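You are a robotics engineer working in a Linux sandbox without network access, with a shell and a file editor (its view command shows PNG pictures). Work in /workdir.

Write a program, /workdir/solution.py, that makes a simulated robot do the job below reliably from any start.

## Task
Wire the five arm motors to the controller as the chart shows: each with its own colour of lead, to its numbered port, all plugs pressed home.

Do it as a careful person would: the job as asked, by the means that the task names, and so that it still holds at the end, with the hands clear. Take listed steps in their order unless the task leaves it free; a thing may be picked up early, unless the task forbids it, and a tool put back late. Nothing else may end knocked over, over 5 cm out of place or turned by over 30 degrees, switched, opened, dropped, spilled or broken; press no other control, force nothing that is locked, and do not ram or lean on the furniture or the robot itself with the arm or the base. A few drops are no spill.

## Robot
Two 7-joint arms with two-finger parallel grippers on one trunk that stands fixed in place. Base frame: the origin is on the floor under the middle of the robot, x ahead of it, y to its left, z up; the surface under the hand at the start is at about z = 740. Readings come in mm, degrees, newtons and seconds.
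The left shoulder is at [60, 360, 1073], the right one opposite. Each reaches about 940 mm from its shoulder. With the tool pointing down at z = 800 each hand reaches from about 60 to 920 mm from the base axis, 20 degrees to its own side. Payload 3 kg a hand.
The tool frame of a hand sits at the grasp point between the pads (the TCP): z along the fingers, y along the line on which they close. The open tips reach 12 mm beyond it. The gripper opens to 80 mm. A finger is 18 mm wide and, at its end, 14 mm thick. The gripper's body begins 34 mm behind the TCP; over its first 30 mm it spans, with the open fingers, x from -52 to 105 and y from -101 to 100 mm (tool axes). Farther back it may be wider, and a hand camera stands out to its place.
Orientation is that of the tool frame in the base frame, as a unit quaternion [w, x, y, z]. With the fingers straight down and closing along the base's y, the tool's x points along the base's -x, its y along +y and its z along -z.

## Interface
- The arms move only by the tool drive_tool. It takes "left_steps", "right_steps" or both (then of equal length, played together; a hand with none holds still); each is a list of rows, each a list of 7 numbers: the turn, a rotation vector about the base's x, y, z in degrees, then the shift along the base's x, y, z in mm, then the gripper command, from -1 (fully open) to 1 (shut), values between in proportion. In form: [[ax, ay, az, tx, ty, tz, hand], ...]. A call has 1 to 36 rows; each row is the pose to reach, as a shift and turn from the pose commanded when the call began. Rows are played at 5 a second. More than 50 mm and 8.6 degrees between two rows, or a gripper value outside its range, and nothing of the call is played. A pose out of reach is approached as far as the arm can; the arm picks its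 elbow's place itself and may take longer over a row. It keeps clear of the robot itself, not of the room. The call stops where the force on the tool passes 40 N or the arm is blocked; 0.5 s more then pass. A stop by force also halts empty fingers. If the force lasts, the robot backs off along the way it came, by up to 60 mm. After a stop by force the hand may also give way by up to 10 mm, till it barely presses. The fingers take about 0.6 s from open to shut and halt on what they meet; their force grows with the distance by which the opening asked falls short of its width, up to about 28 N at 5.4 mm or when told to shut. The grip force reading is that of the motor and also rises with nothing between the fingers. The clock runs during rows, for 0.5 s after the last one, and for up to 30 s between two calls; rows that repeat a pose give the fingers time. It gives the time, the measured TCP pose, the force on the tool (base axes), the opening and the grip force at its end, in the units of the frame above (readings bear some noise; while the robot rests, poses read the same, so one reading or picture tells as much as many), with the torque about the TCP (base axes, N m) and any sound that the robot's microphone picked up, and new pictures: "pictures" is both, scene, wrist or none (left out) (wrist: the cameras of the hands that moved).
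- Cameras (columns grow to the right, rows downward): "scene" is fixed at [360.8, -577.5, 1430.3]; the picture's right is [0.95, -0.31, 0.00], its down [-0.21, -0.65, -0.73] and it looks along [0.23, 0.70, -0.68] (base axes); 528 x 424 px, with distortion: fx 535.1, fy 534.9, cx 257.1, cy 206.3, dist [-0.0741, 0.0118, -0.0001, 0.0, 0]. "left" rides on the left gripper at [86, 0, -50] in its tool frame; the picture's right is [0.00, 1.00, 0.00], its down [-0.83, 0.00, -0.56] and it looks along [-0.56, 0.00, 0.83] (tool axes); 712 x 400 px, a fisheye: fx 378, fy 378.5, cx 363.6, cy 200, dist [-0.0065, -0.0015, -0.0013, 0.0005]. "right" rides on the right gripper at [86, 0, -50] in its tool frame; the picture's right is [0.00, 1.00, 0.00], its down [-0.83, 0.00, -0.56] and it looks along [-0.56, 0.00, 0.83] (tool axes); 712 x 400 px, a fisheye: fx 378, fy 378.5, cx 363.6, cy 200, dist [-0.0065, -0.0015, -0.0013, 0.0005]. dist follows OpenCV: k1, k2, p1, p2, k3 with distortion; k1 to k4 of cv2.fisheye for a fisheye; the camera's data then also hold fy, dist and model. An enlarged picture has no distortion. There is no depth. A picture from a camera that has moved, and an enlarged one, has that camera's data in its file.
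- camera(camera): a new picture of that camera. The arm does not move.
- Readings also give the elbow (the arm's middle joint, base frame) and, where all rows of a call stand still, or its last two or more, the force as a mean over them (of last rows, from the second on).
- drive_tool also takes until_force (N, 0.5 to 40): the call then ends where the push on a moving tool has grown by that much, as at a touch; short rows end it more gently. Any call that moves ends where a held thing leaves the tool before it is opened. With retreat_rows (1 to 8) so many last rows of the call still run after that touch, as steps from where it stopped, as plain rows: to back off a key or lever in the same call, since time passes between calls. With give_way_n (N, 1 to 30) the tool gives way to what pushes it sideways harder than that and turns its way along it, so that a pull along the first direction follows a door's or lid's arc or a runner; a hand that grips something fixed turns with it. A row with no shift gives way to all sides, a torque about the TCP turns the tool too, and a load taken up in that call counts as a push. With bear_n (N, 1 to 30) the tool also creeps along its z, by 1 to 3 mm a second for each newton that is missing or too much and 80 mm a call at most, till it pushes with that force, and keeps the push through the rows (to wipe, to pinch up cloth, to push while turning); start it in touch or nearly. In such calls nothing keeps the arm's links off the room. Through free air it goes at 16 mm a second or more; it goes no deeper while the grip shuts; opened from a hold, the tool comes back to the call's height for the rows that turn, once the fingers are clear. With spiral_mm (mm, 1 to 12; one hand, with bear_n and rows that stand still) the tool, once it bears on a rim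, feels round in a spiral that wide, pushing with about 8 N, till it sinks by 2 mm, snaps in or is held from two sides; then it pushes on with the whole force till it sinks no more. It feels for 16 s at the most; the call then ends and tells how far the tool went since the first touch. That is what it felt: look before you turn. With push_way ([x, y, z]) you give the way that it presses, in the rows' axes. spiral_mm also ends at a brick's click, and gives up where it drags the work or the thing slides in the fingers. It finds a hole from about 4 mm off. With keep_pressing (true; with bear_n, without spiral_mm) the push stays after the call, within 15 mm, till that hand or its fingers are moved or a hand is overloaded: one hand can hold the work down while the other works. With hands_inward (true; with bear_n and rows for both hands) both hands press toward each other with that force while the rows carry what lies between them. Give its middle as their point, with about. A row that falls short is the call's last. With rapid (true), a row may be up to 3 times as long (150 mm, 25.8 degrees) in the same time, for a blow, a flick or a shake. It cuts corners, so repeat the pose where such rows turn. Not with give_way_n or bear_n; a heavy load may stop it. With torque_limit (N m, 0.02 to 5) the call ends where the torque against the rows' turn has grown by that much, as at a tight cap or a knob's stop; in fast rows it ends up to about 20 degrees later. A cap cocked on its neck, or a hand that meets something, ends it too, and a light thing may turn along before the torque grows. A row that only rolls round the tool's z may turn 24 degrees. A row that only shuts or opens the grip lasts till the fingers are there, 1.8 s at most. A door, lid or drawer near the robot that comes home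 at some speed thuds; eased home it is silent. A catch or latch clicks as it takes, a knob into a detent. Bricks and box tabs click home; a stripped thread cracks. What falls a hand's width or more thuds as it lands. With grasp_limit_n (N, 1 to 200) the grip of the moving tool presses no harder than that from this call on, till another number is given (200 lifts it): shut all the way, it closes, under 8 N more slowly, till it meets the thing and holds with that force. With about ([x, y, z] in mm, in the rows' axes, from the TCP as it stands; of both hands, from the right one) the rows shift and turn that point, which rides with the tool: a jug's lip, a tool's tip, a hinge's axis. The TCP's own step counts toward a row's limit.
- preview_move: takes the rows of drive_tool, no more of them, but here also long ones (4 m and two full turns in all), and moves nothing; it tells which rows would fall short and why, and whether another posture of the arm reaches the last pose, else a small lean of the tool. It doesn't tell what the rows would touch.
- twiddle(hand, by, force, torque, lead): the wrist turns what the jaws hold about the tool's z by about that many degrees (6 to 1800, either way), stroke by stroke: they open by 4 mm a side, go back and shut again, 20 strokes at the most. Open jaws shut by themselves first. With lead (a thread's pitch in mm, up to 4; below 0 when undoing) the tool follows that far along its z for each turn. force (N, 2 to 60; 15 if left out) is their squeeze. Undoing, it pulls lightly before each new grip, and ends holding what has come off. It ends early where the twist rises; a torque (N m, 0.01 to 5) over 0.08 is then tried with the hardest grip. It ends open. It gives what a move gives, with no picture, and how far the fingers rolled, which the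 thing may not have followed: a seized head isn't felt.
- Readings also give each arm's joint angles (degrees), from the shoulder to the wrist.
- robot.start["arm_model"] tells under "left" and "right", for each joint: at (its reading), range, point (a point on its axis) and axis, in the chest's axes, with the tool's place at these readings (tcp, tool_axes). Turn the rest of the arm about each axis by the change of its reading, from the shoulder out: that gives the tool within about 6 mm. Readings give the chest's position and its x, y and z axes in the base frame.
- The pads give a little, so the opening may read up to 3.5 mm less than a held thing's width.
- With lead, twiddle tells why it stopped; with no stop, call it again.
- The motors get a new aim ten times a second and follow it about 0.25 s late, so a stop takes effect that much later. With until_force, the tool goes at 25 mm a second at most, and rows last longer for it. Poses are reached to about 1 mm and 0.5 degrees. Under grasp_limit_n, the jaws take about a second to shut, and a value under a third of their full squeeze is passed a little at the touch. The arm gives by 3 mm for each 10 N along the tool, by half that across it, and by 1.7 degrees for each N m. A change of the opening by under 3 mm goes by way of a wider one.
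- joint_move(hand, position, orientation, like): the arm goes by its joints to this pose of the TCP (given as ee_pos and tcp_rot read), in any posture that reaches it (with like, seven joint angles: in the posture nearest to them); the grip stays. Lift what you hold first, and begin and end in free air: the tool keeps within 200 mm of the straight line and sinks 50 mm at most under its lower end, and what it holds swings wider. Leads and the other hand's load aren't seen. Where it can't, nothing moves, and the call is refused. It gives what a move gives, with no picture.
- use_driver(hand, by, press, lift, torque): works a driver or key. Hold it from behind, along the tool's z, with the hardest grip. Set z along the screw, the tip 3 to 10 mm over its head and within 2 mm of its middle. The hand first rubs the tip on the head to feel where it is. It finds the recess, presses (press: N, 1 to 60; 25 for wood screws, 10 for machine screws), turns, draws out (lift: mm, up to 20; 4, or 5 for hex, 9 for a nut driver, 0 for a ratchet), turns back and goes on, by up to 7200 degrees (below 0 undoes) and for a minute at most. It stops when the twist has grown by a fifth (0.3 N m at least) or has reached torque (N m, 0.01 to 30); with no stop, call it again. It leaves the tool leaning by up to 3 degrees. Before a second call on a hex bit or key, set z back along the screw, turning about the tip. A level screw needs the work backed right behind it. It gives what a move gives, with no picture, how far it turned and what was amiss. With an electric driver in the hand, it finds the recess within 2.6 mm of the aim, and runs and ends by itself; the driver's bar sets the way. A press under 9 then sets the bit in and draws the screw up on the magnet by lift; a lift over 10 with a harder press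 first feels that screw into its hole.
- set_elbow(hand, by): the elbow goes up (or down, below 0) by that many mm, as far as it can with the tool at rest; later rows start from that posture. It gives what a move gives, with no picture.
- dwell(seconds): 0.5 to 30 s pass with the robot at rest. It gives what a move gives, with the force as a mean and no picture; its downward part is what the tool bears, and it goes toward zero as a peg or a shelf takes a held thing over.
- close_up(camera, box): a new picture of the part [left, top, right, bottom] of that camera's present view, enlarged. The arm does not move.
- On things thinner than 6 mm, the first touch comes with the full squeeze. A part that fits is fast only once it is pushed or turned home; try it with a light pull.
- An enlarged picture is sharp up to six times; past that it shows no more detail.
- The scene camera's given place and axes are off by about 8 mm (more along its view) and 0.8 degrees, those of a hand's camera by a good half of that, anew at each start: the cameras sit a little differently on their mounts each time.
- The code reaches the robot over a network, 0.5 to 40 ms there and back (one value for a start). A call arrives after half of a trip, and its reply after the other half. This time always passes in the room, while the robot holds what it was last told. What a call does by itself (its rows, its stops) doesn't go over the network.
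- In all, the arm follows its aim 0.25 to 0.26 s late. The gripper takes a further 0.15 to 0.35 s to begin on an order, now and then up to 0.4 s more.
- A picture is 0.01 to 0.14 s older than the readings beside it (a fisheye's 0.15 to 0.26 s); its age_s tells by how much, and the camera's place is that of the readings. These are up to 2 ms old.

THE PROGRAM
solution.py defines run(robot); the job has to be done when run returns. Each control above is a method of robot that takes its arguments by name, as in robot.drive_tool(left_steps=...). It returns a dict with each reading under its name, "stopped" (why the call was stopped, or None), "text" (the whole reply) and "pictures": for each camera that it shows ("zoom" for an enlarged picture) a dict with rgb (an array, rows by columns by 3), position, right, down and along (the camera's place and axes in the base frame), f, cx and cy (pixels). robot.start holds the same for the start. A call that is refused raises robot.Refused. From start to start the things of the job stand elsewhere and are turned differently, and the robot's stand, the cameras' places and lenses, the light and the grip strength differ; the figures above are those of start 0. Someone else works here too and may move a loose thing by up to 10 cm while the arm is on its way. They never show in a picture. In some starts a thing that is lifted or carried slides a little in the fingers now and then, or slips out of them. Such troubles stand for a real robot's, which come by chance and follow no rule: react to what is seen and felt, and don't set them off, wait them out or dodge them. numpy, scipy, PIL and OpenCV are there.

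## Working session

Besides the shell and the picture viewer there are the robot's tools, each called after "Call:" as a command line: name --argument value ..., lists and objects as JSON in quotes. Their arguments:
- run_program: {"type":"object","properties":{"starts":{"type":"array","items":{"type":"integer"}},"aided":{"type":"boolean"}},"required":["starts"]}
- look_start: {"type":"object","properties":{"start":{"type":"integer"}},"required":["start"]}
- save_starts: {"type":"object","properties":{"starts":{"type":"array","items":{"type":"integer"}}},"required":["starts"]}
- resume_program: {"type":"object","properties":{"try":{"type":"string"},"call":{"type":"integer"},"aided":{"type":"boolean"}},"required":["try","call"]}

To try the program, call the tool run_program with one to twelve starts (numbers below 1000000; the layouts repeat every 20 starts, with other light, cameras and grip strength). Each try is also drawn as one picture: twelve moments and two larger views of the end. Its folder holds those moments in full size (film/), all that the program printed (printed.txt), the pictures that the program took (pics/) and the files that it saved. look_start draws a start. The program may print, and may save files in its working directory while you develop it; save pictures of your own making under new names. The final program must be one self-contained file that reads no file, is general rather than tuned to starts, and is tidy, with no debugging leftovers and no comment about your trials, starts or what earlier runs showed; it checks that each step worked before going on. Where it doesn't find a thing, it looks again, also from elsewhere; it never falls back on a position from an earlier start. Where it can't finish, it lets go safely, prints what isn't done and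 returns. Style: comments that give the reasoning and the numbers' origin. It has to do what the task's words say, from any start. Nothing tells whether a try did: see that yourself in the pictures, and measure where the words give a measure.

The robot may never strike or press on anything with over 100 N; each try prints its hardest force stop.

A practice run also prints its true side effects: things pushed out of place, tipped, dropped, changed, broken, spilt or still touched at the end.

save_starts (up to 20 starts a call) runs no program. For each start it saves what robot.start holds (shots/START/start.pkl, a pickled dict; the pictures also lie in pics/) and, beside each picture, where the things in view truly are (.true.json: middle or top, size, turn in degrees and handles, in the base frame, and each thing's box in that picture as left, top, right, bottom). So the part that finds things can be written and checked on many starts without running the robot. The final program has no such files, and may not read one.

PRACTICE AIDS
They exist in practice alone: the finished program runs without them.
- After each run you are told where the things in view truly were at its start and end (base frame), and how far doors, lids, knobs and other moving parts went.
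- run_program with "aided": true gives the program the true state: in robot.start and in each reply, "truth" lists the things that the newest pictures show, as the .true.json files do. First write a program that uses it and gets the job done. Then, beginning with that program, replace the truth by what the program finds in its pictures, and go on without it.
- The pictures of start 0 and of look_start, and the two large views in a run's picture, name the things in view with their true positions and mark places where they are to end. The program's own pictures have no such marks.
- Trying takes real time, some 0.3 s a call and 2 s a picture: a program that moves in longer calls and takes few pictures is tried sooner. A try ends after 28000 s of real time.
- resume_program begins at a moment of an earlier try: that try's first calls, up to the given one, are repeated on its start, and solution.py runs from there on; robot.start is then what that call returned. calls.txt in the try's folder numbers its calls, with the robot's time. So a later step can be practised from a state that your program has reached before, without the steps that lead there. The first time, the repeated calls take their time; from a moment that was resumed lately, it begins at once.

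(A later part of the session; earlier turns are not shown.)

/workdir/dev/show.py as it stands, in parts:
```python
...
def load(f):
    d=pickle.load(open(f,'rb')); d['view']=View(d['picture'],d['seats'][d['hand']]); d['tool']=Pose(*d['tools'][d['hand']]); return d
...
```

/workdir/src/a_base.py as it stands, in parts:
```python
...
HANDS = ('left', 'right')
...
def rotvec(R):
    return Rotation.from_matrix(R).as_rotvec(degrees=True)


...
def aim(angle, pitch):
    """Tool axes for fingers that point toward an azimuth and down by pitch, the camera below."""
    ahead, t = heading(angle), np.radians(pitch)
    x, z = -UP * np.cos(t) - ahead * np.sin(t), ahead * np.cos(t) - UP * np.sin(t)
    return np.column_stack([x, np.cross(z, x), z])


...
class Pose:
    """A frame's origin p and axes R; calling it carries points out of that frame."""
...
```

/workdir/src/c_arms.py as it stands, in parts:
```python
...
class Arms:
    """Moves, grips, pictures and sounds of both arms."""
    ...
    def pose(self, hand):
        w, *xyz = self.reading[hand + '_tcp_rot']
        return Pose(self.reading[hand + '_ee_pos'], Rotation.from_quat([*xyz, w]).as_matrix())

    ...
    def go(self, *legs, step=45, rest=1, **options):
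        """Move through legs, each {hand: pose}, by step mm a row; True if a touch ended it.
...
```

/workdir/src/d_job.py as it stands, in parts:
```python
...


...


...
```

```bash
cd /workdir; cat src/d_job.py; cat build.py dev/hooks.py
```

```text
# --------------------------------------------------------------------------------------- job

def grip(pitch, behind):
    """The tool in a plug's frame, for fingers at that pitch while the plug points down."""
    return Pose([0, 0, -behind], aim(0, 90).T @ aim(0, pitch))


# From the side the pads cover the body's front 8 mm, which leaves its rear half to the other
# hand. 42 is the steepest slant at which the hand's body passes a hanging plug's cable.
GRIPS = {'side': grip(0, -1), 'rear': grip(90, 23.5), 'slant': grip(42, 20)}


def facing(plug, R):
    """The same plug (both faces are alike), with its y axis on the side of R's."""
    return plug if plug.R[:, 1] @ R[:, 1] > 0 else plug @ Pose([0, 0, 0], turn(180 * UP))


class Job:
    def __init__(self, robot):
        self.arms = Arms(robot)
        self.board = self.chart = self.colour = None
        self.seated = {}  # socket: colour
        self.kind = dict.fromkeys(HANDS)  # None, 'any' or a name in GRIPS
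        self.held = {}  # hand: its plug's pose in the tool's frame

    # ---- the scene

    def pair(self, place, angle, pitch):
        """Mirrored poses for both hands in the board's frame; the numbers are the left hand's."""
        return {hand: self.board @ Pose(np.multiply(place, [1, SIDE[hand], 1]), aim(angle * SIDE[hand], pitch))
                for hand in HANDS}

    def set_up(self):
        """Find the board exactly, with it the cameras' seats, and return the chart's rows."""
        arms = self.arms
        self.board = find_board([View(picture) for _, picture in arms.first.values()])
        pictures, views = [], []
        for place, angle, pitch in (([20, 135, 150], 0, 90), ([-90, 140, 223], 0, 55), ([55, 100, 160], -90, 90)):
            arms.go(self.pair(place, angle, pitch))
            for hand in HANDS:
                pictures.append((hand, arms.zoom(hand, self.board([55, 50 * SIDE[hand], 0]), 150).picture))
                if pitch < 90:
                    views.append((hand, arms.look(hand).picture))
        self.board, arms.seats = calibrate(self.board, pictures)
        views = [View(picture, arms.seats[hand]) for hand, picture in views]
        self.chart = find_chart(views, self.board)
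        return read_chart(views, self.chart)

    def socket(self, name):
        """The pose of a plug that is home in that socket."""
        return self.board @ Pose(SOCKETS[name], aim(0, 90))

    def solid(self, points):
        """How deep points lie in the motors, the controller, seated plugs or the chart's stand."""
        local = self.board.inverse()(points)
        boxes = [MOTOR_ROW, CONTROLLER] + [(SOCKETS[name] - [8, 10, 0], SOCKETS[name] + [8, 10, 45])
                                           for name in self.seated]
        return np.max([depth_in(local, *box) for box in boxes] + [chart_depth(points, self.chart)], 0)

    def parked(self, hand):
        """Beside the board and above its leads, looking down on that half of the table."""
        return self.pair([20, 300, 290], -90, 90)[hand]

    # ---- from the table

    def plugs_seen(self, view, around, radius):
        """The lying plugs of the present colour, without what board and chart only mimic."""
        found = lying_plugs(view, self.colour, self.board.p[2] - BOARD_HEIGHT, around, radius)
        return [(score, plug) for score, plug in found if score > 0.8
                and self.solid(np.linspace(plug(MIDDLE), view.position, 80)).max() < 0
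                and view.project(plug(MIDDLE))[1] < 300]  # below that row are the fingers

    def plan_pick(self, hand, plugs):
        """The best (cost, tool pose, plug) for gripping one of the plugs from above."""
        table = self.board.p[2] - BOARD_HEIGHT
        fingers, bulk = hand_points(32)
        plans = []
        for (score, plug), flip, skew, pitch in itertools.product(
                plugs, (0, 180), (0, 15, -15, 30, -30, 40, -40), (90, 80, 70, 62, 105, 120)):
            R = aim(azimuth(plug.R[:, 2]) + flip + skew, pitch)
            tool = Pose((plug(MIDDLE) - 6 * R[:, 2]) * [1, 1, 0], R)
            tool += (table + 2.5 - tool(fingers)[:, 2].min()) * UP
            room = -self.solid(tool(np.r_[fingers, bulk])).max()
            beside = min([-depth_in(other.inverse()(tool(fingers)), [-7, -9, -32], [7, 9, NOSE]).max()
                          for _, other in plugs if other is not plug] + [3])
            # A skewed plug turns into line as the jaws shut, but a square grip is surer.
            cost = (abs(skew) / 15 + abs(pitch - 85) / 30 + 3 * (2 - min(score, 1.6)) + (3 - beside) / 2
                    + abs(wrap(azimuth(R[:, 1]) - 90 - inward(hand))) / 90 + max(15 - room, 0) / 2
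                    + max(25 - min(reach_left(hand, tool), reach_left(hand, tool.back(60))), 0) / 4)
            if room > 3 and reach_left(hand, tool) > 3:
                plans.append((cost, tool, plug))
        return min(plans, key=lambda plan: plan[0], default=(np.inf, None, None))

    def pick(self):
        arms = self.arms
        arms.opening = dict.fromkeys(HANDS, 50)
        arms.go({hand: self.parked(hand) for hand in HANDS})
        plans = {hand: self.plan_pick(hand, self.plugs_seen(
            arms.look(hand), self.board([50, 150 * SIDE[hand], 0]), 330)) for hand in HANDS}
        hand = min(HANDS, key=lambda hand: plans[hand][0])
        _, tool, plug = plans[hand]
        if tool is None:
            raise Trouble('it is not in sight')
        arms.opening[hand] = 32
        arms.go({hand: tool.back(60) + 130 * UP}, {hand: tool.back(60)})
        # The lead may have been moved meanwhile: go down only on what a near view confirms.
        for _ in range(4):
            _, tool, plug = self.plan_pick(hand, self.plugs_seen(arms.look(hand), plug.p, 130))
            if tool is None:
                raise Trouble('it is not where it was seen')
            shift, angle = arms.miss(hand, tool.back(60))
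            if shift < 20 and angle < 35:
                break
            arms.go({hand: arms.pose(hand) + 60 * UP}, {hand: tool.back(60) + 60 * UP}, {hand: tool.back(60)})
        arms.go({hand: tool.back(45)}, {hand: tool.back(16)}, step=20, rest=0)
        arms.creep(hand, tool)
        arms.settle(hand, tool, 1.2)
        self.close(hand, 'any', facing(plug, tool.R))

    # ---- grips

    def close(self, hand, kind, plug):
        """Grip a plug. Square between the pads it reads 16.1 to 16.7; any hold will do to lift it."""
        width = self.arms.jaws(hand, 0)
        if not (10 < width < 23 if kind == 'any' else 15.3 < width < 17.5):
            raise Trouble(f'the jaws came to {width} mm')
        self.kind[hand] = kind
        # The pads centre the plug and turn it parallel to themselves.
        seen = self.arms.pose(hand).inverse() @ plug
        nose = unit(seen.R[:, 2] * [1, 0, 1])
        self.held[hand] = Pose(seen.p * [1, 0, 1], np.column_stack([np.cross([0, 1, 0], nose), [0, 1, 0], nose]))

    def release(self, hand, opening=40):
        self.kind[hand] = None
        self.arms.jaws(hand, opening)

    def plug(self, hand):
        return self.arms.pose(hand) @ self.held[hand]

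    def check_hold(self, hand, view=None):
        """Measure the plug in the hand; a grip that is no longer fit for its use counts as 'any'."""
        tool, kind = self.arms.pose(hand), self.kind[hand]
        view = view or self.arms.zoom(hand, self.plug(hand)(MIDDLE), 30)
        score, plug = held_plug(view, self.colour, tool, self.held[hand])
        if score > 0.35:
            self.held[hand] = tool.inverse() @ plug
        actual = self.held[hand].inverse()
        tilt = rotvec(actual.R @ GRIPS[kind].R.T)[1]
        tips = actual(hand_points(17)[0])[:, 2]
        # Fingers must clear the socket's top or the other hand's fingers, and the camera the table.
        fit = {'side': abs(tilt) < 28 and tips.min() > -13, 'rear': abs(tilt) < 18 and tips.max() < -3,
               'slant': -7 < tilt < 20 and tips.max() < -1.5}[kind]
        if score < 0.35 or not fit:
            self.kind[hand] = 'any'
            raise Trouble(f'the {kind} grip is not true')

    # ---- from hand to hand

    def raised(self, hand):
        """Legs that lift a lead clear of the table and the seated leads, within the arm's reach."""
        tool = self.arms.pose(hand)
        if tool.p[2] > 1000:
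            return []
        high = Pose([min(tool.p[0], 600), tool.p[1], 1160], aim(azimuth(tool.R[:, 1]) - 90, 80))
        return [{hand: tool.back(50)}, {hand: high}]

    def station(self, height):
        """Where leads change hands: over free table in front of the board."""
        return np.array([min(self.board.p[0] - 130, 480), 0, height])

    def take(self, hand, kind):
        """Grip the plug that hangs from the other hand."""
        arms, holder = self.arms, OTHER[hand]
        spot, R = Pose(self.station(925), aim(inward(hand), 90)), aim(inward(holder), 70)
        # The cable is stiff: its end hangs about 55 aside, the way it leaves the holder. A plug
        # held from behind sends it out past the palm, on the camera's side.
        rear = -R @ self.held[holder].R[:, 2]
        way, drop = (R[:, 0], 210) if self.kind[holder] == 'rear' else (rear, 240 - 35 * rear[2])
        arms.opening[hand] = 44
        arms.go(*self.raised(holder), {holder: Pose(spot.p - 55 * unit(way * [1, 1, 0]) + drop * UP, R),
                                       hand: (spot @ grip(15, 10)).back(100)}, rest=3)

        def lean(plug):
            """How far the nose leans away from the taker."""
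            return np.degrees(np.arcsin(plug.R[:, 2] @ heading(inward(hand))))

        def tool_for(plug):
            # Steeper than about 35 in the room, the back of the hand would push the cable away.
            return plug @ (GRIPS['side'] if kind == 'side' else grip(np.clip(30 + lean(plug), 36, 45), 20))

        plug = spot
        for radius in (90, 40, 40, 40):
            score, plug = hanging_plug(arms.zoom(hand, plug(MIDDLE), radius), self.colour, plug(MIDDLE), radius)
            if score < 0.45:
                raise Trouble('no plug is seen hanging')
            plug = facing(plug, spot.R)
            twist = wrap(azimuth(spot.R[:, 1]) - azimuth(plug.R[:, 1]))
            if radius == 40 and abs(twist) < 15:
                break
            # The holder turns the plug square to the taker and brings it to the spot.
            moves = [Pose(spot.p, turn((twist + half) * UP)) @ Pose(-plug.p) for half in (0, 180)]
            move = max(moves, key=lambda move: min(reach_left(holder, move @ arms.pose(holder)), 15)
                       + (kind == 'slant') * min(lean(move @ plug), 0))
            plug = facing(move @ plug, spot.R)
            arms.go({holder: move @ arms.pose(holder), hand: tool_for(plug).back(45)}, step=25, rest=3)
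        else:
            raise Trouble('the hanging plug does not come square')
        tool = tool_for(plug)
        arms.go({hand: tool.back(30)}, {hand: tool}, step=12, rest=0)
        arms.settle(hand, tool, 1.5)
        self.close(hand, kind, plug)

    def hand_over(self, hand):
        """Grip from behind the plug that the other hand holds from the side."""
        arms, giver = self.arms, OTHER[hand]
        offer = Pose(self.station(985), aim(inward(giver), 35))
        # Here the cable is slack, and the plug that is let go swings down clear of the giver.
        arms.go({giver: offer, hand: Pose(offer.p + [0, 110 * SIDE[hand], 140], aim(inward(hand), 70))}, step=30)
        self.release(hand)
        plug = facing(self.plug(giver), arms.pose(hand).R)
        tool = plug @ GRIPS['rear']
        arms.go({hand: tool.back(70)}, {hand: tool.back(15)}, step=25, rest=0)
        arms.creep(hand, tool)
        arms.settle(hand, tool, 1.5)
        self.close(hand, 'rear', plug)
        self.release(giver, 44)
        arms.go({giver: offer.back(30)}, {giver: offer.back(60), hand: tool.back(80)}, rest=0)

    # ---- into the sockets

    def carry(self, hand, port):
        """Bring both plugs down together, 160 to 190 apart, so that the cable stays slack."""
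        arms, other = self.arms, OTHER[hand]
        tool = (self.socket(port) + (NOSE + 14) * UP) @ self.held[hand].inverse()
        # The motor hand waits in front of the motors, turned so that the hands stay 35 apart.
        R, side = aim(-65 * SIDE[other], 35), SIDE[other]
        arms.go({hand: tool + [-60, 0, 245], other: Pose(tool.p + [-170, 50 * side, 100], R)},
                {hand: tool + 95 * UP, other: Pose(tool.p + [-160, 60 * side, 45], R)},
                {hand: tool, other: Pose(tool.p + [-155, 65 * side, 25], R)}, step=35)

    def insert(self, hand, name):
        arms, home = self.arms, self.socket(name)
        if self.kind[hand] == 'rear':
            view = arms.zoom(hand, self.plug(hand)([0, 0, 0]), 40)
            self.check_hold(hand, view)
            rim = find_socket(view, self.board @ Pose(SOCKETS[name]), 6)
            if rim is not None:
                home = Pose(rim, home.R)
        else:
            self.check_hold(hand)
        tool = home @ self.held[hand].inverse()
        arms.go({hand: tool + (NOSE + 10) * UP}, {hand: tool + (NOSE + 2) * UP}, step=10, rest=0)
        arms.settle(hand, tool + (NOSE + 2) * UP, 0.7)
        # The catch takes over 10 N, for which the arm gives by 3 mm and more.
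        arms.sounds.clear()
        arms.go({hand: tool + -7 * UP}, step=2, rest=1, until_force=17)
        if 'snap' not in arms.sounds:
            arms.drive({hand: np.zeros((2, 6))}, bear_n=18, spiral_mm=4, push_way=[0, 0, -1])
        if arms.sounds[-1:] != ['snap']:
            arms.go({hand: tool + (NOSE + 14) * UP}, step=10)
            raise Trouble(f'the plug did not snap into {name}')
        arms.go({hand: arms.pose(hand) + 0.2 * arms.reading[hand + '_ft_force'][2] * UP}, rest=0)
        self.seated[name] = self.colour
        self.release(hand, 30)

    # ---- the order of things

    def step(self, motor, port):
        """Do the next thing for the present lead, going by what the hands hold."""
        arms, kind = self.arms, self.kind
        holders = [hand for hand in HANDS if kind[hand]]
        by_kind = {kind[hand]: hand for hand in holders}
        if port in self.seated:
            hand = by_kind['slant']
            over = (self.socket(motor) + (NOSE + 22) * UP) @ self.held[hand].inverse()
            steep = Pose(arms.pose(hand).p + [-5, -30 * SIDE[hand], 25], aim(-40 * SIDE[hand], 72))
            arms.go({OTHER[hand]: arms.pose(OTHER[hand]) + 150 * UP},
                    {OTHER[hand]: self.parked(OTHER[hand]), hand: steep},
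                    {hand: Pose(over.p + [-30, 0, 15], aim(0, 65))}, {hand: over})
            self.insert(hand, motor)
            tool = arms.pose(hand)
            arms.go({hand: tool.back(60)}, {hand: Pose(tool.back(60).p + 130 * UP, aim(0, 75))})
        elif not holders:
            self.pick()
        elif 'side' in by_kind:
            self.hand_over(OTHER[by_kind['side']])
        elif by_kind.keys() == {'rear', 'slant'}:
            self.check_hold(by_kind['slant'])
            self.carry(by_kind['rear'], port)
            self.insert(by_kind['rear'], port)
        elif by_kind.keys() == {'rear'}:
            self.take(OTHER[holders[0]], 'slant')
        else:
            self.take(OTHER[holders[0]], 'side')

    def wire(self, motor, colour, port):
        self.colour = colour
        while not (motor in self.seated and port in self.seated):
            self.step(motor, port)


def run(robot):
    job = Job(robot)
    rows = job.set_up()
    for row in [rows[k] for k in (4, 2, 0, 1, 3)]:
        job.wire(*row)
"""build.py [final] [assist] [state=path] [stop=expr] [extra=file]"""
import sys, base64, re
args = dict(a.split('=', 1) if '=' in a else (a, 1) for a in sys.argv[1:])
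text = ''.join(open('src/' + f).read() for f in ('a_base.py', 'b_plugs.py', 'c_arms.py', 'd_job.py'))
if 'final' not in args:
    st = args.get('state')
    text += f"\nASSIST = {'assist' in args}\nSTOP = {args.get('stop')!r}\nCALL0 = {int(re.findall(r'state_([0-9]+)', st)[0]) if st else 0}\n"
    text += f"STATE = {base64.b64encode(open(st, 'rb').read()) if st else None!r}\n" + open('dev/hooks.py').read()
    if 'extra' in args: text += open(args['extra']).read()
compile(text, 'solution.py', 'exec')
open('solution.py', 'w').write(text)


# =================================================================== DEV HOOKS (not in the final file)
import pickle as _pk, base64 as _b64, time as _time, traceback as _tb
np.set_printoptions(precision=1, suppress=True, linewidth=200)
class _D: n = CALL0; truth = []; job = None; k = 0; t = 0; log = open('log.txt', 'w')
def _log(*a, show=False):
    print(*a, file=_D.log, flush=True)
    if show: print(*a)
def _descr(q): return 'None' if q is None else f"c {q([0,0,-8])} yaw {wrap(azimuth(q.R[:,1]),180):.0f} tilt {np.degrees(np.arccos(np.clip(-q.R[2, 2],-1,1))):.0f}"
class _Robot:
    def __init__(s, r): s.r = r; s.start = r.start; s.Refused = r.Refused
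    def __getattr__(s, name):
        def call(**kw):
            _D.n += 1
            rep = getattr(s.r, name)(**kw)
            if rep.get('pictures') and 'truth' in rep: _D.truth = rep['truth']
            if 'time_s' in rep:
                _D.t = rep['time_s']
                hs = [h for h in HANDS if h + '_steps' in kw]
                _log(f" #{_D.n} t{_D.t} n{len(kw[hs[0] + '_steps']) if hs else 0}", {k: v for k, v in kw.items() if 'steps' not in k} or '', *[f"{h[0]} {rep[h + '_ee_pos']} F{rep[h + '_ft_force']} w{rep[h + '_gripper_width']} q{np.round(rep[h + '_joint angles']).astype(int)}" for h in hs])
                extra = [l for l in rep['text'].split('\n') if not l.startswith(('time_s', 'left', 'right', 'chest', 'truth'))]
                if extra: _log(f'   NOTE #{_D.n}', extra, show=any(w not in ('heard: snap',) and 'as much as was asked' not in w and not w.startswith(('stops so far', 'hardest press')) for w in extra))
            return rep
        return call
def _keep(name, **kw):
    _D.k += 1; j = _D.job
    _pk.dump(dict(kw, truth=_D.truth, colour=j.colour, seats=j.arms.seats, board=j.board and (j.board.p, j.board.R), chart=j.chart and (j.chart.p, j.chart.R), seated=dict(j.seated),
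                  tools={h: (j.arms.pose(h).p, j.arms.pose(h).R) for h in HANDS}, kind=dict(j.kind)), open(f'{_D.n:03d}_{name}_{j.colour}.pkl', 'wb'))
def _hand(view): return min(HANDS, key=lambda h: np.linalg.norm(_D.job.arms.pose(h)([86, 0, -50]) - view.position))
def _true(colour, near):
    T = [t for t in _D.truth if t['name'] == colour + ' plug']
    return min(T, key=lambda t: np.linalg.norm(near - t['centre'])) if T else None
def _tt(t): return '' if t is None else f"| true {t['centre']} yaw {wrap(t['yaw'],180):.0f} tilt {t.get('tilt')}"
_hanging, _held, _lying, _calibrate, _find_socket = hanging_plug, held_plug, lying_plugs, calibrate, find_socket
def hanging_plug(view, colour, guess, radius):
    sc, q = _hanging(view, colour, guess, radius); t = _true(colour, guess)
    _keep('hang', picture=view.picture, hand=_hand(view), guess=guess, radius=radius, fit=q and (q.p, q.R), score=sc)
    _log(f'  hang #{_D.n} {sc:.2f} guess {guess}', _descr(q), _tt(t))
    if ASSIST and t and (sc < .45 or np.linalg.norm(q([0, 0, -8]) - t['centre']) > 8 or abs(wrap(azimuth(q.R[:, 1]) - t['yaw'], 180)) > 15):
        seeds = [Pose(t['centre'], turn(heading(a) * t.get('tilt', 0)) @ aim(t['yaw'] - 90, 90)).back(-8) for a in range(0, 360, 30)]
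        sc, q = fit_plug(view, colour, seeds, [1, 1, 1, 5, 5, 3]); _log(f'  ASSISTED hang #{_D.n} {sc:.2f}', _descr(q), show=True); sc = 1
    return sc, q
def held_plug(view, colour, tool, last):
    sc, q = _held(view, colour, tool, last); t = _true(colour, tool.p); rel = tool.inverse() @ q
    _keep('held', picture=view.picture, hand=_hand(view), last=(last.p, last.R), fit=(q.p, q.R), score=sc)
    _log(f'  held #{_D.n} {sc:.2f} moved {rel.p - last.p} {rotvec(rel.R @ last.R.T)}', _descr(q), _tt(t))
    if ASSIST and t and (sc < .35 or np.linalg.norm(q([0, 0, -8]) - t['centre']) > 3.5):
        _log(f'  ASSISTED held #{_D.n}', show=True); return 1, tool @ last
    return sc, q
def lying_plugs(view, colour, height, around, radius):
    F = _lying(view, colour, height, around, radius)
    _keep('lying', picture=view.picture, hand=_hand(view), around=around, radius=radius, height=height)
    _log(f'  lying #{_D.n}', [(round(float(s), 2), *q([0, 0, -8])[:2].round().astype(int).tolist(), int(azimuth(q.R[:, 2]))) for s, q in F], '| true', [(*t['centre'], t['yaw']) for t in _D.truth if t['name'] == colour + ' plug'])
    return F
def calibrate(board, pictures):
    _keep('calib', pictures=pictures); t0 = _time.process_time(); out = _calibrate(board, pictures)
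    _log('  calibrated', out and (out[0].p, round(azimuth(out[0].R[:, 0]), 2), out[1]), f'from {board.p} in {_time.process_time() - t0:.1f}s', show=True); return out
_read_chart = read_chart
def read_chart(views, chart):
    _keep('chart', pictures=[(_hand(v), v.picture) for v in views]); out = _read_chart(views, chart)
    _log('  chart', chart.p, out and ' '.join(m[:2] + c[0] + p for m, c, p in out), show=True); return out
def _plain(x):
    if isinstance(x, Pose): return ('POSE', x.p, x.R)
    if isinstance(x, dict): return {k: (np.zeros((400, 712, 0)) if k == 'rgb' else _plain(v)) for k, v in x.items()}
    if isinstance(x, (list, tuple)): return type(x)(_plain(v) for v in x)
    return x
def _rich(x):
    if isinstance(x, tuple) and len(x) == 3 and isinstance(x[0], str) and x[0] == 'POSE': return Pose(x[1], x[2])
    if isinstance(x, dict): return {k: _rich(v) for k, v in x.items()}
    if isinstance(x, (list, tuple)): return type(x)(_rich(v) for v in x)
    return x
_step, _init, _set_up = Job.step, Job.__init__, Job.set_up
def step(self, *a):
    _pk.dump(_plain(dict(job={k: v for k, v in vars(self).items() if k != 'arms'}, arms={k: v for k, v in vars(self.arms).items() if k != 'robot'}, rows=_D.rows)), open(f'state_{_D.n}.pkl', 'wb'))
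    _log(f'STEP #{_D.n} t{_D.t} {self.colour}', self.kind, list(self.seated), _time.strftime('%T'))
    if STOP and eval(STOP, dict(job=self, n=_D.n, t=_D.t)): raise KeyboardInterrupt
    return _step(self, *a)
def init(self, robot):
    _D.job = self
    if STATE:
        S = _rich(_pk.loads(_b64.b64decode(STATE))); robot.start = dict(S['arms']['reading'], pictures={h: S['arms']['first'][h][1] for h in HANDS}); _init(self, robot)
        vars(self).update(S['job']); vars(self.arms).update(S['arms']); _D.rows = S['rows']
    else: _init(self, robot)
def set_up(self):
    if not STATE: _D.rows = _set_up(self)
    return _D.rows
Job.step, Job.__init__, Job.set_up = step, init, set_up
_run = run
def run(robot):
    t0 = _time.time()
    try: _run(_Robot(robot))
    except (Exception, KeyboardInterrupt): _log(_tb.format_exc()[-900:], show=True)
    _log(f'END #{_D.n} t{_D.t} real {_time.time() - t0:.0f}s cpu {_time.process_time():.0f}s', _D.job.seated, show=True)
```

```bash
cd /workdir; cut -c1-260 runs/013_start0/log.txt; cat dev/kin.py dev/draw.py dev/show.py
```

```text
 #1 t3.7 n9  l [601.8, 170.5, 938.5] F[-0.1, 0.3, -0.1] w80.3 q[ 10  14  10 121  -3  45  21] r [598.9, -99.2, 940.1] F[0.0, 0.1, 0.7] w80.0 q[ 20  18   7 116  -3  47  28]
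 #4 t6.4 n10  l [491.8, 177.6, 1013.8] F[0.5, -0.4, -0.6] w80.3 q[  2 -18  18 157 -41   9  59] r [488.8, -104.1, 1012.1] F[-0.3, 0.7, 0.6] w80.0 q[ 21 -11   9 148 -53  19  78]
 #9 t10.7 n18  l [636.2, 135.4, 950.8] F[0.7, -0.5, 0.0] w80.3 q[ 37  20 -17 111   8  50 -74] r [633.0, -64.6, 950.0] F[-0.4, 0.4, 0.0] w80.0 q[ 29  24  -2 104   1  52 -62]
  calibrated (array([580.6,  39.8, 789.9]), np.float64(0.04), {'left': array([ 0.3,  1.4,  1.5,  0. ,  0.2, -0.2]), 'right': array([ 0.6,  3.9, -7.3, -0.3,  0.1, -0. ])}) from [580.  36. 790.] in 14.2s
  chart [767.2 -22.7 739.9] WAr2 SHy4 ELg1 WRb5 GRw3
STEP #11 t10.7 white {'left': None, 'right': None} [] 19:55:16
 #12 t29.8 n10  l [600.5, 339.6, 1078.9] F[-0.2, -0.4, 0.3] w50.0 q[ 27  -2 -24 119  -1  62 -88] r [599.6, -259.4, 1080.1] F[-0.2, 0.6, -0.2] w50.0 q[ 18   0  -8 118   0  62 -80]
  lying #13 [(2.03, 818, 240, -72), (1.77, 776, 229, -78), (1.1, 902, -18, 59), (0.98, 720, -4, 97), (0.8, 848, 21, -21)] | true [(777.0, 230.0, 746.0, 14.0), (820.0, 241.0, 746.0, 14.0)]
  lying #14 [(0.83, 907, 48, 39)] | true [(777.0, 230.0, 746.0, 14.0), (820.0, 241.0, 746.0, 14.0)]
 #15 t33.9 n13  l [769.2, 264.5, 810.2] F[-0.2, -0.2, 0.2] w32.1 q[  14   49  -14   88   53   49 -110]
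  lying #16 [(1.77, 820, 235, -79), (1.68, 773, 121, 106), (1.42, 654, 195, 94), (1.38, 777, 224, 109)] | true [(777.0, 230.0, 746.0, 14.0), (820.0, 241.0, 746.0, 14.0)]
 #17 t36.4 n8  l [814.9, 259.5, 814.5] F[-0.2, -0.1, 0.3] w32.1 q[  17   57  -18   72   44   54 -100]
  lying #18 [(2.1, 819, 237, -85), (1.84, 776, 226, -85)] | true [(777.0, 230.0, 746.0, 14.0), (820.0, 241.0, 746.0, 14.0)]
 #19 t38.6 n7  l [818.1, 243.6, 772.0] F[-0.8, -0.2, 0.3] w32.1 q[ 20  65 -20  63  35  56 -96]
 #20 t40.5 n7 {'until_force': 7} l [818.0, 242.4, 755.6] F[0.5, 0.0, 0.4] w32.1 q[ 20  67 -20  62  35  55 -95]
 #21 t41.6 n1  l [818.0, 242.5, 755.7] F[-0.2, -0.1, 1.2] w16.2 q[ 20  67 -20  63  35  54 -96]
STEP #21 t41.6 white {'left': 'any', 'right': None} [] 19:55:57
 #22 t47.8 n28  l [450.4, -53.6, 1173.9] F[-0.2, -1.0, -0.4] w16.2 q[ 53  -7 -10 116  16  58 -54] r [451.1, -96.6, 962.1] F[0.3, -0.4, 0.4] w43.7 q[  24    3  -10  148   94   70 -149]
  hang #23 0.00 guess [450.6  -0.  937. ] None | true [421.0, -19.0, 926.0] yaw 34 tilt 15
  ASSISTED hang #23 0.13 c [420.9 -19.  926.2] yaw 35 tilt 15
 #24 t50.8 n11  l [456.0, -47.1, 1178.6] F[0.2, -0.4, 0.0] w16.2 q[ 52  -1 -12 105  21  75 -90] r [449.6, -44.2, 913.6] F[1.1, 0.7, 0.2] w43.7 q[  23   29   -8  140  111  103 -161]
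  hang #25 0.00 guess [451.9  -2.7 936.6] None | true [466.0, 6.0, 929.0] yaw -5 tilt 11
  ASSISTED hang #25 0.39 c [464.6   5.5 929.6] yaw -5 tilt 8
 #26 t53.4 n8  r [464.0, 6.4, 919.3] F[-0.7, 0.2, 0.2] w43.7 q[  30   21   -6  140  118   82 -154]
 #27 t54.1 n1  r [463.4, 5.5, 921.0] F[0.1, 0.0, -0.2] w43.7 q[  30   20   -6  140  118   81 -154]
 #28 t55.2 n1  r [463.7, 5.9, 919.8] F[-1.0, 0.6, -0.2] w16.5 q[  30   21   -6  140  118   81 -154]
STEP #28 t55.2 white {'left': 'any', 'right': 'side'} [] 19:56:42
 #29 t57.8 n10  l [450.5, 108.6, 1122.8] F[-0.4, 0.0, 0.2] w16.3 q[ 47 -23 -18 137  12  55 -67] r [450.0, -0.4, 985.9] F[-0.2, 0.4, -0.2] w16.5 q[  38   -1   -4  141   89   42 -128]
 #30 t58.9 n1  l [450.6, 108.6, 1122.8] F[-0.9, 0.7, -0.2] w40.2 q[ 47 -22 -18 137  12  56 -67]
 #31 t61.3 n9  l [448.6, 22.3, 1019.4] F[0.8, -0.7, 0.5] w40.2 q[ 61  -8 -24 142  48  33 -91]
 #32 t63.2 n7 {'until_force': 7} l [451.1, 13.6, 1007.3] F[0.8, 0.1, 0.6] w40.2 q[ 62  -6 -24 141  51  32 -94]
 #33 t64.5 n1  l [451.1, 13.7, 1007.4] F[0.7, 0.6, -0.2] w16.6 q[ 62  -6 -24 141  51  32 -94]
 #34 t65.7 n1  r [450.0, -0.5, 985.8] F[-0.4, -0.7, 0.6] w44.6 q[  38   -1   -4  141   90   42 -129]
 #35 t67.4 n6  l [450.9, 59.1, 1071.9] F[-1.0, 0.1, -0.6] w16.8 q[ 58 -18 -26 143  35  39 -83] r [448.7, -49.4, 1020.1] F[-0.1, 0.2, 0.4] w44.6 q[  35   -9   -6  145   80   46 -124]
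STEP #35 t67.4 white {'left': 'rear', 'right': None} [] 19:57:18
 #36 t69.8 n9  l [451.3, -55.9, 1135.1] F[0.0, 0.3, 0.6] w16.8 q[ 58  -6 -14 120  16  53 -55] r [450.2, -97.1, 961.4] F[-0.2, 0.2, 0.7] w44.6 q[  28    3  -15  148   94   71 -149]
  hang #37 0.00 guess [450.6  -0.  937. ] None | true [434.0, -19.0, 934.0] yaw 55 tilt 17
  ASSISTED hang #37 0.30 c [432.9 -19.5 934.5] yaw 55 tilt 16
 #38 t75.5 n14  l [431.9, -38.1, 1133.8] F[-0.1, -0.7, -0.2] w16.8 q[  57    0  -16  110   20   77 -110] r [458.2, -43.2, 966.5] F[0.1, 0.4, 0.3] w44.6 q[ 110   50  -92  143  111   98 -122]
  hang #39 0.00 guess [452.3  -2.9 936.5] None | true [451.0, -3.0, 931.0] yaw -2 tilt 17
  ASSISTED hang #39 0.47 c [449.8  -3.1 930.2] yaw -2 tilt 16
 #40 t77.8 n7  r [450.7, -7.0, 940.6] F[0.0, -0.1, 1.1] w44.6 q[ 112   57  -87  143  121   98 -119]
 #41 t79.4 n1  r [450.7, -6.8, 940.5] F[1.0, 0.4, 0.0] w16.6 q[ 112   57  -87  143  121   98 -119]
STEP #41 t79.4 white {'left': 'rear', 'right': 'slant'} [] 19:57:55
  held #42 0.55 moved [-0.3  0.4 -0.4] [ 0.3 -3.1 -0.2] c [449.   -3.7 930.6] yaw -2 tilt 19 | true [450.0, -2.0, 932.0] yaw -2 tilt 17
 #43 t87.0 n33  l [688.4, 41.3, 836.7] F[-0.2, -0.7, -0.2] w16.8 q[ 44  46 -21  88  20  49  16] r [534.2, -24.9, 860.5] F[-0.2, 0.0, 0.4] w16.6 q[ 106   66  -74  137  142   74 -114]
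  held #44 0.29 moved [-4.  -0.2 -1.2] [ 0.  -2.3 -0.1] c [691.9  41.1 821.7] yaw 90 tilt 2 | true [686.0, 41.0, 822.0] yaw 89 tilt 2
  ASSISTED held #44
 #45 t88.9 n5  l [690.0, 39.4, 823.0] F[0.3, -0.5, 0.7] w16.8 q[ 44  48 -20  87  20  48  16]
 #46 t89.6 n1  l [690.1, 39.6, 823.7] F[0.1, 0.5, 0.5] w16.8 q[ 43  48 -20  87  20  48  16]
 #47 t92.8 n13 {'until_force': 17} l [691.4, 40.6, 813.5] F[1.3, 1.0, 10.4] w16.8 q[ 43  49 -20  87  20  47  16]
   NOTE #47 ['heard: snap']
 #48 t93.5 n1  l [691.4, 40.6, 813.5] F[3.5, 0.7, 2.6] w16.8 q[ 43  49 -20  87  20  47  16]
 #49 t94.6 n1  l [690.1, 39.9, 812.4] F[0.2, 0.0, -0.6] w30.5 q[ 43  49 -20  87  20  47  16]
STEP #49 t94.6 white {'left': None, 'right': 'slant'} ['3'] 19:58:49
 #50 t101.0 n29  l [601.2, 340.1, 1078.8] F[0.5, -0.4, -0.6] w30.5 q[ 29  -1 -26 119  -1  63 -87] r [582.1, -85.0, 837.3] F[1.0, 0.4, -0.2] w16.6 q[110  82 -69 125 116  29 -29]
  held #51 0.72 moved [-0.5 -1.1  0.6] [-0.1  3.8 -0.1] c [583.3 -85.5 826.7] yaw -90 tilt 4 | true [585.0, -85.0, 827.0] yaw -90 tilt 2
 #52 t102.9 n5  r [577.9, -83.4, 818.7] F[-0.3, 0.3, -0.9] w16.6 q[110  83 -66 123 123  23 -33]
 #53 t103.6 n1  r [579.0, -83.3, 818.6] F[0.2, -0.1, -0.6] w16.6 q[110  84 -66 123 124  23 -33]
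 #54 t106.7 n13 {'until_force': 17} r [578.2, -83.9, 807.9] F[-3.6, 2.3, 14.5] w16.6 q[110  84 -65 122 126  23 -34]
   NOTE #54 ['heard: snap']
 #55 t107.7 n1  r [578.3, -83.9, 808.0] F[0.3, 1.5, 0.4] w16.6 q[109  84 -65 122 125  23 -33]
 #56 t108.8 n1  r [578.3, -84.0, 808.0] F[1.2, -0.4, -0.3] w29.6 q[109  84 -65 122 125  23 -33]
 #57 t111.3 n10  r [536.0, -85.2, 978.2] F[0.3, 0.0, -0.1] w29.6 q[116  57 -91 129  65  55  -9]
STEP #57 t111.3 green {'left': None, 'right': None} ['3', 'GRIPPER'] 19:59:34
 #58 t115.5 n18  l [599.7, 340.1, 1079.0] F[-0.9, -0.2, 0.1] w50.5 q[ 29  -2 -26 119  -1  62 -87] r [599.9, -258.5, 1079.0] F[-0.5, -0.6, -1.0] w49.5 q[  95   27  -94  116   29   69 -100]
  lying #59 [(1.74, 512, 278, -68), (1.56, 553, 294, -69), (1.0, 898, -122, -62)] | true [(510.0, 278.0, 746.0, 21.0), (551.0, 293.0, 746.0, 20.0)]
  lying #60 [] | true [(510.0, 278.0, 746.0, 21.0), (551.0, 293.0, 746.0, 20.0)]
 #61 t119.3 n11  l [511.9, 284.4, 812.3] F[0.0, 0.7, 0.7] w32.6 q[ 31  17 -18 145  15  19 -70]
  lying #62 [(1.97, 510, 277, -76), (1.57, 551, 292, -72)] | true [(510.0, 278.0, 746.0, 21.0), (551.0, 293.0, 746.0, 20.0)]
 #63 t121.3 n6  l [509.3, 279.8, 770.2] F[0.1, 0.6, 0.2] w32.6 q[ 25  24 -11 143  19  14 -80]
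 #64 t123.3 n7 {'until_force': 7} l [508.9, 279.6, 755.4] F[-1.2, -0.1, 0.1] w32.6 q[ 23  26 -10 142  20  13 -81]
 #65 t124.0 n1  l [509.0, 279.6, 754.3] F[-0.4, 0.1, -0.2] w32.6 q[ 23  26  -9 142  20  12 -81]
 #66 t125.1 n1  l [509.1, 279.5, 754.3] F[0.4, -1.1, -0.3] w16.4 q[ 23  26  -9 142  20  12 -81]
STEP #66 t125.1 green {'left': 'any', 'right': None} ['3', 'GRIPPER'] 19:59:57
 #67 t130.9 n26  l [449.7, -52.4, 1176.1] F[-0.4, -0.3, 0.0] w16.4 q[ 44  -7  -2 116  17  59 -54] r [450.7, -96.8, 960.8] F[0.3, -0.1, 0.0] w43.4 q[ 127   -8 -113  148   91   64 -151]
  hang #68 0.55 guess [450.6  -0.  937. ] c [479.9 -14.7 922.6] yaw -23 tilt 13 | true [479.0, -9.0, 923.0] yaw -27 tilt 13
 #69 t133.8 n10  l [435.0, -47.3, 1187.2] F[-0.2, 0.4, -0.7] w16.4 q[ 43 -12   3 120  10  54 -27] r [453.0, -45.0, 919.7] F[-0.2, -0.7, 0.0] w43.4 q[ 139  -41 -125  140   88   63 -179]
  hang #70 0.00 guess [448.1  -1.3 936.7] None | true [439.0, 5.0, 933.0] yaw -3 tilt 11
  ASSISTED hang #70 0.63 c [439.7   4.2 933.3] yaw -4 tilt 10
 #71 t136.3 n8  r [441.4, 3.8, 924.8] F[-1.0, -0.3, 0.4] w43.4 q[ 143  -38 -119  141  105   53 -183]
 #72 t137.6 n1  r [441.3, 3.9, 924.3] F[-0.2, 0.1, 0.5] w16.3 q[ 143  -38 -119  141  105   53 -183]
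STEP #72 t137.6 green {'left': 'any', 'right': 'side'} ['3', 'GRIPPER'] 20:00:36
 #73 t140.2 n10  l [449.0, 108.8, 1126.3] F[0.4, 0.4, 0.2] w16.4 q[ 43 -23 -14 137  14  56 -68] r [448.7, 0.9, 984.8] F[-1.1, 0.0, 0.0] w16.3 q[ 134    4 -100  141   91   45 -128]
 #74 t141.3 n1  l [449.3, 108.6, 1125.5] F[0.0, 0.3, 0.3] w40.4 q[ 43 -23 -14 137  14  56 -68]
 #75 t143.7 n9  l [451.1, 23.7, 1017.0] F[-0.1, 0.7, 0.7] w40.4 q[ 57  -8 -20 141  51  34 -95]
 #76 t145.6 n7 {'until_force': 7} l [449.2, 15.1, 1005.3] F[0.7, -0.1, 0.1] w40.4 q[ 58  -6 -20 141  53  33 -96]
 #77 t146.9 n1  l [449.0, 15.3, 1005.3] F[-0.1, -0.5, 1.9] w16.5 q[ 58  -6 -20 141  54  32 -96]
 #78 t148.1 n1  r [449.2, 0.7, 984.3] F[0.0, -0.3, -0.9] w44.6 q[ 134    3  -99  140   91   44 -128]
 #79 t149.8 n6  l [448.9, 62.1, 1069.9] F[-0.3, 0.3, -1.0] w16.5 q[ 52 -18 -20 143  39  40 -87] r [452.0, -48.9, 1019.1] F[0.4, 0.0, 0.1] w44.6 q[ 139   20 -116  144   90   64 -125]
STEP #79 t149.8 green {'left': 'rear', 'right': None} ['3', 'GRIPPER'] 20:01:13
 #80 t152.1 n9  l [449.9, -57.0, 1135.0] F[-0.2, -0.9, -0.4] w16.5 q[ 51  -6  -7 120  17  53 -55] r [449.5, -94.4, 960.3] F[0.0, -1.0, -0.1] w44.6 q[ 130   -7 -115  148   92   65 -150]
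  hang #81 0.65 guess [450.6  -0.  937. ] c [464.  -25.1 932.8] yaw -55 tilt 13 | true [465.0, -21.0, 934.0] yaw -50 tilt 13
 #82 t155.8 n14  l [466.7, -30.7, 1134.1] F[-0.6, -0.8, -0.3] w16.5 q[ 43  -9   1 126  -4  43  11] r [444.2, -43.8, 967.1] F[-0.1, 0.8, 0.1] w44.6 q[ 138    8 -110  147  102   53 -148]
  hang #83 0.76 guess [448.7  -1.9 936.7] c [447.5   2.  930.7] yaw -1 tilt 9 | true [447.0, 3.0, 931.0] yaw 4 tilt 13
 #84 t157.4 n8  r [445.1, -36.4, 964.1] F[0.3, 1.1, -0.2] w44.6 q[ 138    5 -108  146  102   50 -148]
Traceback (most recent call last):
  File "solution.py", line 1045, in run
    try: _run(_Robot(robot))
         ~~~~^^^^^^^^^^^^^^^
  File "solution.py", line 948, in run
    job.wire(*row)
    ~~~~~~~~^^^^^^
  File "solution.py", line 941, in wire
    self.step(motor, port)
    ~~~~~~~~~^^^^^^^^^^^^^
  File "solution.py", line 1031, in step
    return _step(self, *a)
  File "solution.py", line 934, in step
    self.take(OTHER[holders[0]], 'slant')
    ~~~~~~~~~^^^^^^^^^^^^^^^^^^^^^^^^^^^^
  File "solution.py", line 851, in take
    arms.go({hand: tool.back(30)}, {hand: tool}, step=12, rest=0)
    ~~~~~~~^^^^^^^^^^^^^^^^^^^^^^^^^^^^^^^^^^^^^^^^^^^^^^^^^^^^^^
  File "solution.py", line 603, in go
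    raise Trouble('an arm fell short')
<run_path>.Trouble: an arm fell short

END #84 t157.4 real 429s cpu 26s {'3': 'white', 'GRIPPER': 'white'}
class Chain:
    def __init__(s, start, h):
        m = start['arm_model'][h]; C = np.array(start['chest axes'], float).T; c = np.array(start['chest position'], float)
        s.at = np.array(m['at']); s.lo, s.hi = np.array(m['range'], float).T
        s.pt = np.array(m['point']) @ C.T + c; s.ax = np.array(m['axis']) @ C.T; s.ax /= np.linalg.norm(s.ax, axis=1)[:, None]
        s.tcp = C @ m['tcp'] + c; s.R = C @ np.array(m['tool_axes']).T
    def fk(s, q):
        Rs = Rot.from_rotvec(s.ax * np.radians(q - s.at)[:, None]).as_matrix(); R = np.eye(3); t = np.zeros(3); P = []; A = []
        for i in range(7):
            P.append(R @ s.pt[i] + t); A.append(R @ s.ax[i]); t = t + R @ (s.pt[i] - Rs[i] @ s.pt[i]); R = R @ Rs[i]
        return R @ s.tcp + t, R @ s.R, np.array(P), np.array(A)
    def ik(s, p, R, q, n=60):
        q = np.array(q, float)
        for _ in range(n):
            pp, RR, P, A = s.fk(q); e = np.r_[(p - pp) / 300, Rot.from_matrix(R @ RR.T).as_rotvec()]
            if np.linalg.norm(e) < 1e-3: return q
            J = np.vstack([np.cross(A, pp - P).T / 300, A.T])
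            for _ in range(2):
                d = np.degrees(J.T @ np.linalg.solve(J @ J.T + 2e-3 * np.eye(6), e))
                J = J * ~(((q >= s.hi) & (d > 0)) | ((q <= s.lo) & (d < 0)))
            q = np.clip(q + d * min(1, 25 / np.abs(d).max()), s.lo, s.hi)
        return None
import pickle, glob, time, json
np.set_printoptions(precision=1, suppress=True, linewidth=200)
def overlay(view, pose, size=400, text='', mm=28):
    p, R = pose.p, pose.R
    pts, nor, w = plug_outline((R.T @ (view.position - p))[None]); uv = view.project(p + pts[0] @ R.T)
    c = view.project(p - 12 * R[:, 2]); half = mm * view.scale(p); k = size / 2 / half
    im = cv2.warpAffine(view.rgb, np.array([[k, 0, size / 2 - k * c[0]], [0, k, size / 2 - k * c[1]]]), (size, size), flags=cv2.INTER_CUBIC)
    for (u, v), ww in zip((uv - c) * k + size / 2, w[0]):
        if ww > 0: cv2.circle(im, (int(u * 8), int(v * 8)), 9, (0, 255, 255) if ww > .4 else (255, 0, 255), -1, cv2.LINE_AA, 3)
    cv2.putText(im, text, (4, 14), 0, .45, (255, 255, 0)); return im
def sheet(ims, n, name='m.png'):
    ims = ims + [ims[0] * 0] * (-len(ims) % n); cv2.imwrite(name, np.vstack([np.hstack(ims[i:i + n]) for i in range(0, len(ims), n)])[..., ::-1])
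def descr(q): return f"c {q([0,0,-8])} yaw {azimuth(q.R[:,1]):.0f} tilt {np.degrees(np.arccos(-q.R[2, 2])):.1f}"
def seat_from_tool(d):
    A = np.array([[0, 1, 0], [-.826, 0, -.563], [-.563, 0, .826]]); return np.r_[A @ d[:3], A @ d[3:]]
def truth(n):
    T={}
    for f in glob.glob(f'shots/{n}/pics/*.true.json'):
        for t in json.load(open(f))['things']: T[(t['name'],tuple(t['centre']))]=t
    return list(T.values())
for f in ('src/a_base.py','src/b_plugs.py','dev/draw.py'): exec(open(f).read())
import sys
def load(f):
    d=pickle.load(open(f,'rb')); d['view']=View(d['picture'],d['seats'][d['hand']]); d['tool']=Pose(*d['tools'][d['hand']]); return d
if __name__=='__main__':
    ims=[]
    for f in sys.argv[3:]:
        d=load(f); v=d['view']; S=int(sys.argv[2]); im=cv2.resize(v.rgb,(S,S*v.rgb.shape[0]//v.rgb.shape[1]),interpolation=cv2.INTER_AREA).copy(); k=S/v.rgb.shape[1]
        if d.get('fit'):
            p,R=d['fit']; pts,_,w=plug_outline((R.T@(v.position-p))[None])
            for (x,y),ww in zip((v.project(p+pts[0]@R.T)+.5)*k-.5,w[0]):
                if ww>0: cv2.circle(im,(int(x*8),int(y*8)),6,(0,255,255) if ww>.4 else (255,0,255),-1,cv2.LINE_AA,3)
        cv2.putText(im,f[5:8]+' '+f.split('/')[-1][:-4]+f" {d.get('score',0):.2f}",(3,14),0,.45,(255,255,0)); ims.append(im)
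    H=max(i.shape[0] for i in ims); sheet([np.pad(i,((0,H-i.shape[0]),(0,0),(0,0))) for i in ims],int(sys.argv[1]))
```

```bash
cd /workdir; cat > dev/x1.py <<'EOF'
import pickle,numpy as np
out={}
for n,f in (('a','037_hang_white'),('b','039_hang_white'),('c','083_hang_green')):
    d=pickle.load(open(f'runs/013_start0/{f}.pkl','rb')); out[n]={h:(d['tools'][h][0].tolist(),d['tools'][h][1].tolist()) for h in d['tools']}
    if n=='c': out['fit']=(d['fit'][0].tolist(),d['fit'][1].tolist())
src=''.join(open('src/'+f).read() for f in ('a_base.py','b_plugs.py','c_arms.py','d_job.py'))
src+=f"\nP={out!r}\n"+'''
np.set_printoptions(precision=1, suppress=True, linewidth=200)
def PP(t): return Pose(t[0],np.array(t[1]))
def run(robot):
    print(robot.start['arm_model']['right']['range'])
    arms=Arms(robot)
    def jm(h,pose,like):
        x,y,z,w=Rotation.from_matrix(pose.R).as_quat()
        try: arms.reading=robot.joint_move(hand=h,position=pose.p.tolist(),orientation=[w,x,y,z],like=like)
        except robot.Refused as e: print('refused',e)
        arms.asked[h]=arms.pose(h).p
        print(h,arms.reading[h+'_ee_pos'],arms.reading[h+'_joint angles'],arms.reading[h+'_elbow'],arms.reading['time_s'])
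    def pv(goals,n=10):
        kw={}
        for h,g in goals.items():
            c=arms.pose(h); kw[h+'_steps']=[[*(rotvec(g.R@c.R.T)*k/n).tolist(),*((g.p-c.p)*k/n).tolist(),0] for k in range(1,n+1)]
        r=robot.preview_move(**kw); print(r['text'][:900]); return kw
    jm('right',PP(P['a']['right']),[28,3,-15,148,94,71,-149]); jm('left',PP(P['a']['left']),[58,-6,-14,120,16,53,-55])
    pv({h:PP(P['b'][h]) for h in HANDS}); pv({'right':PP(P['b']['right'])}); pv({'left':PP(P['b']['left'])})
    arms.go({'left':PP(P['a']['left'])+[0,200,50]})
    pv({'right':PP(P['b']['right'])})
    arms.go({'right':PP(P['b']['right'])}); h='right'; print(h,arms.reading[h+'_ee_pos'],arms.reading[h+'_joint angles'],arms.reading[h+'_elbow'],arms.reading['time_s'])
    jm('right',PP(P['c']['right']),[138,8,-110,147,102,53,-148])
    plug=facing(PP(P['fit']),aim(90,90)); tool=plug@grip(39,20)
    pv({'right':tool})
    jm('left',PP(P['c']['left']),[43,-9,1,126,-4,43,11])
    pv({'right':tool})
'''
open('solution.py','w').write(src)
EOF
python3 dev/x1.py
```

```text
(no output)
```

Call:
run_program --starts '[0]' --aided true

```text
start 0: the program ran to its end; ended at 18 s after 12 calls; force stops 0; side effects: none; picture: runs/014_start0/film.png
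truly, at the start (base frame, mm): red motor lead middle [683.0, 361.0, 743.0]; red plug middle [641.0, 288.0, 746.0], turned -14.0 degrees; red plug middle [684.0, 277.0, 746.0], turned -15.0 degrees; yellow motor lead middle [700.0, -257.0, 743.0]; yellow plug middle [644.0, -192.0, 746.0], turned 26.0 degrees; yellow plug middle [684.0, -173.0, 746.0], turned 26.0 degrees; green motor lead middle [502.0, 362.0, 743.0]; green plug middle [510.0, 278.0, 746.0], turned 21.0 degrees; green plug middle [551.0, 293.0, 746.0], turned 20.0 degrees; blue motor lead middle [529.0, -159.0, 743.0]; blue plug middle [465.0, -104.0, 746.0], turned 35.0 degrees; blue plug middle [501.0, -79.0, 746.0], turned 35.0 degrees; white motor lead middle [779.0, 315.0, 743.0]; white plug middle [777.0, 230.0, 746.0], turned 14.0 degrees; white plug middle [820.0, 241.0, 746.0], turned 14.0 degrees; wiring chart middle [859.0, -21.0, 873.0], turned -90.0 degrees
truly, at the end (base frame, mm): red motor lead middle [683.0, 361.0, 743.0]; red plug middle [641.0, 288.0, 746.0], turned -14.0 degrees; red plug middle [684.0, 277.0, 746.0], turned -15.0 degrees; yellow motor lead middle [700.0, -257.0, 743.0]; yellow plug middle [644.0, -192.0, 746.0], turned 26.0 degrees; yellow plug middle [684.0, -173.0, 746.0], turned 26.0 degrees; green motor lead middle [502.0, 362.0, 743.0]; green plug middle [510.0, 278.0, 746.0], turned 21.0 degrees; green plug middle [551.0, 293.0, 746.0], turned 20.0 degrees; blue motor lead middle [529.0, -159.0, 743.0]; blue plug middle [465.0, -104.0, 746.0], turned 35.0 degrees; blue plug middle [501.0, -79.0, 746.0], turned 35.0 degrees; white motor lead middle [779.0, 315.0, 743.0]; white plug middle [777.0, 230.0, 746.0], turned 14.0 degrees; white plug middle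 [820.0, 241.0, 746.0], turned 14.0 degrees; wiring chart middle [859.0, -21.0, 873.0], turned -90.0 degrees
[[-164.0, 164.0], [-99.0, 99.0], [-164.0, 164.0], [6.0, 174.0], [-164.0, 164.0], [-33.0, 179.0], [-209.0, 119.0]]
right [450.5, -97.5, 961.7] [14.9, 2.7, -1.5, 148.1, 93.9, 70.4, -149.2] [154.2, -334.0, 1384.9] 4.8
left [450.4, -56.1, 1136.0] [55.7, -5.6, -11.9, 119.8, 16.3, 52.7, -54.8] [101.4, 329.6, 1395.2] 7.1
every row is in reach
every row is in reach
every row is in reach
every row is in reach
right [458.6, -43.9, 966.3] [20.8, 2.0, 4.2, 141.9, 87.2, 54.6, -128.4] [143.7, -321.1, 1388.0] 11.5
right [444.1, -43.8, 967.1] [132.3, 10.5, -104.4, 147.5, 102.8, 55.8, -147.3] [93.1, -280.9, 1387.9] 15.3
every row is in reach
left [466.7, -30.7, 1134.0] [40.3, -9.2, 4.0, 125.9, -3.7, 43.5, 11.2] [78.2, 335.7, 1400.8] 17.9
right hand would fall short: row 2, 3, 4, 5, 6, 7, 8, 9, 10 (row 2: the arm would meet the other arm; short by 4.0 mm and 0.0 degrees; another posture of the arm reaches the last pose)
```

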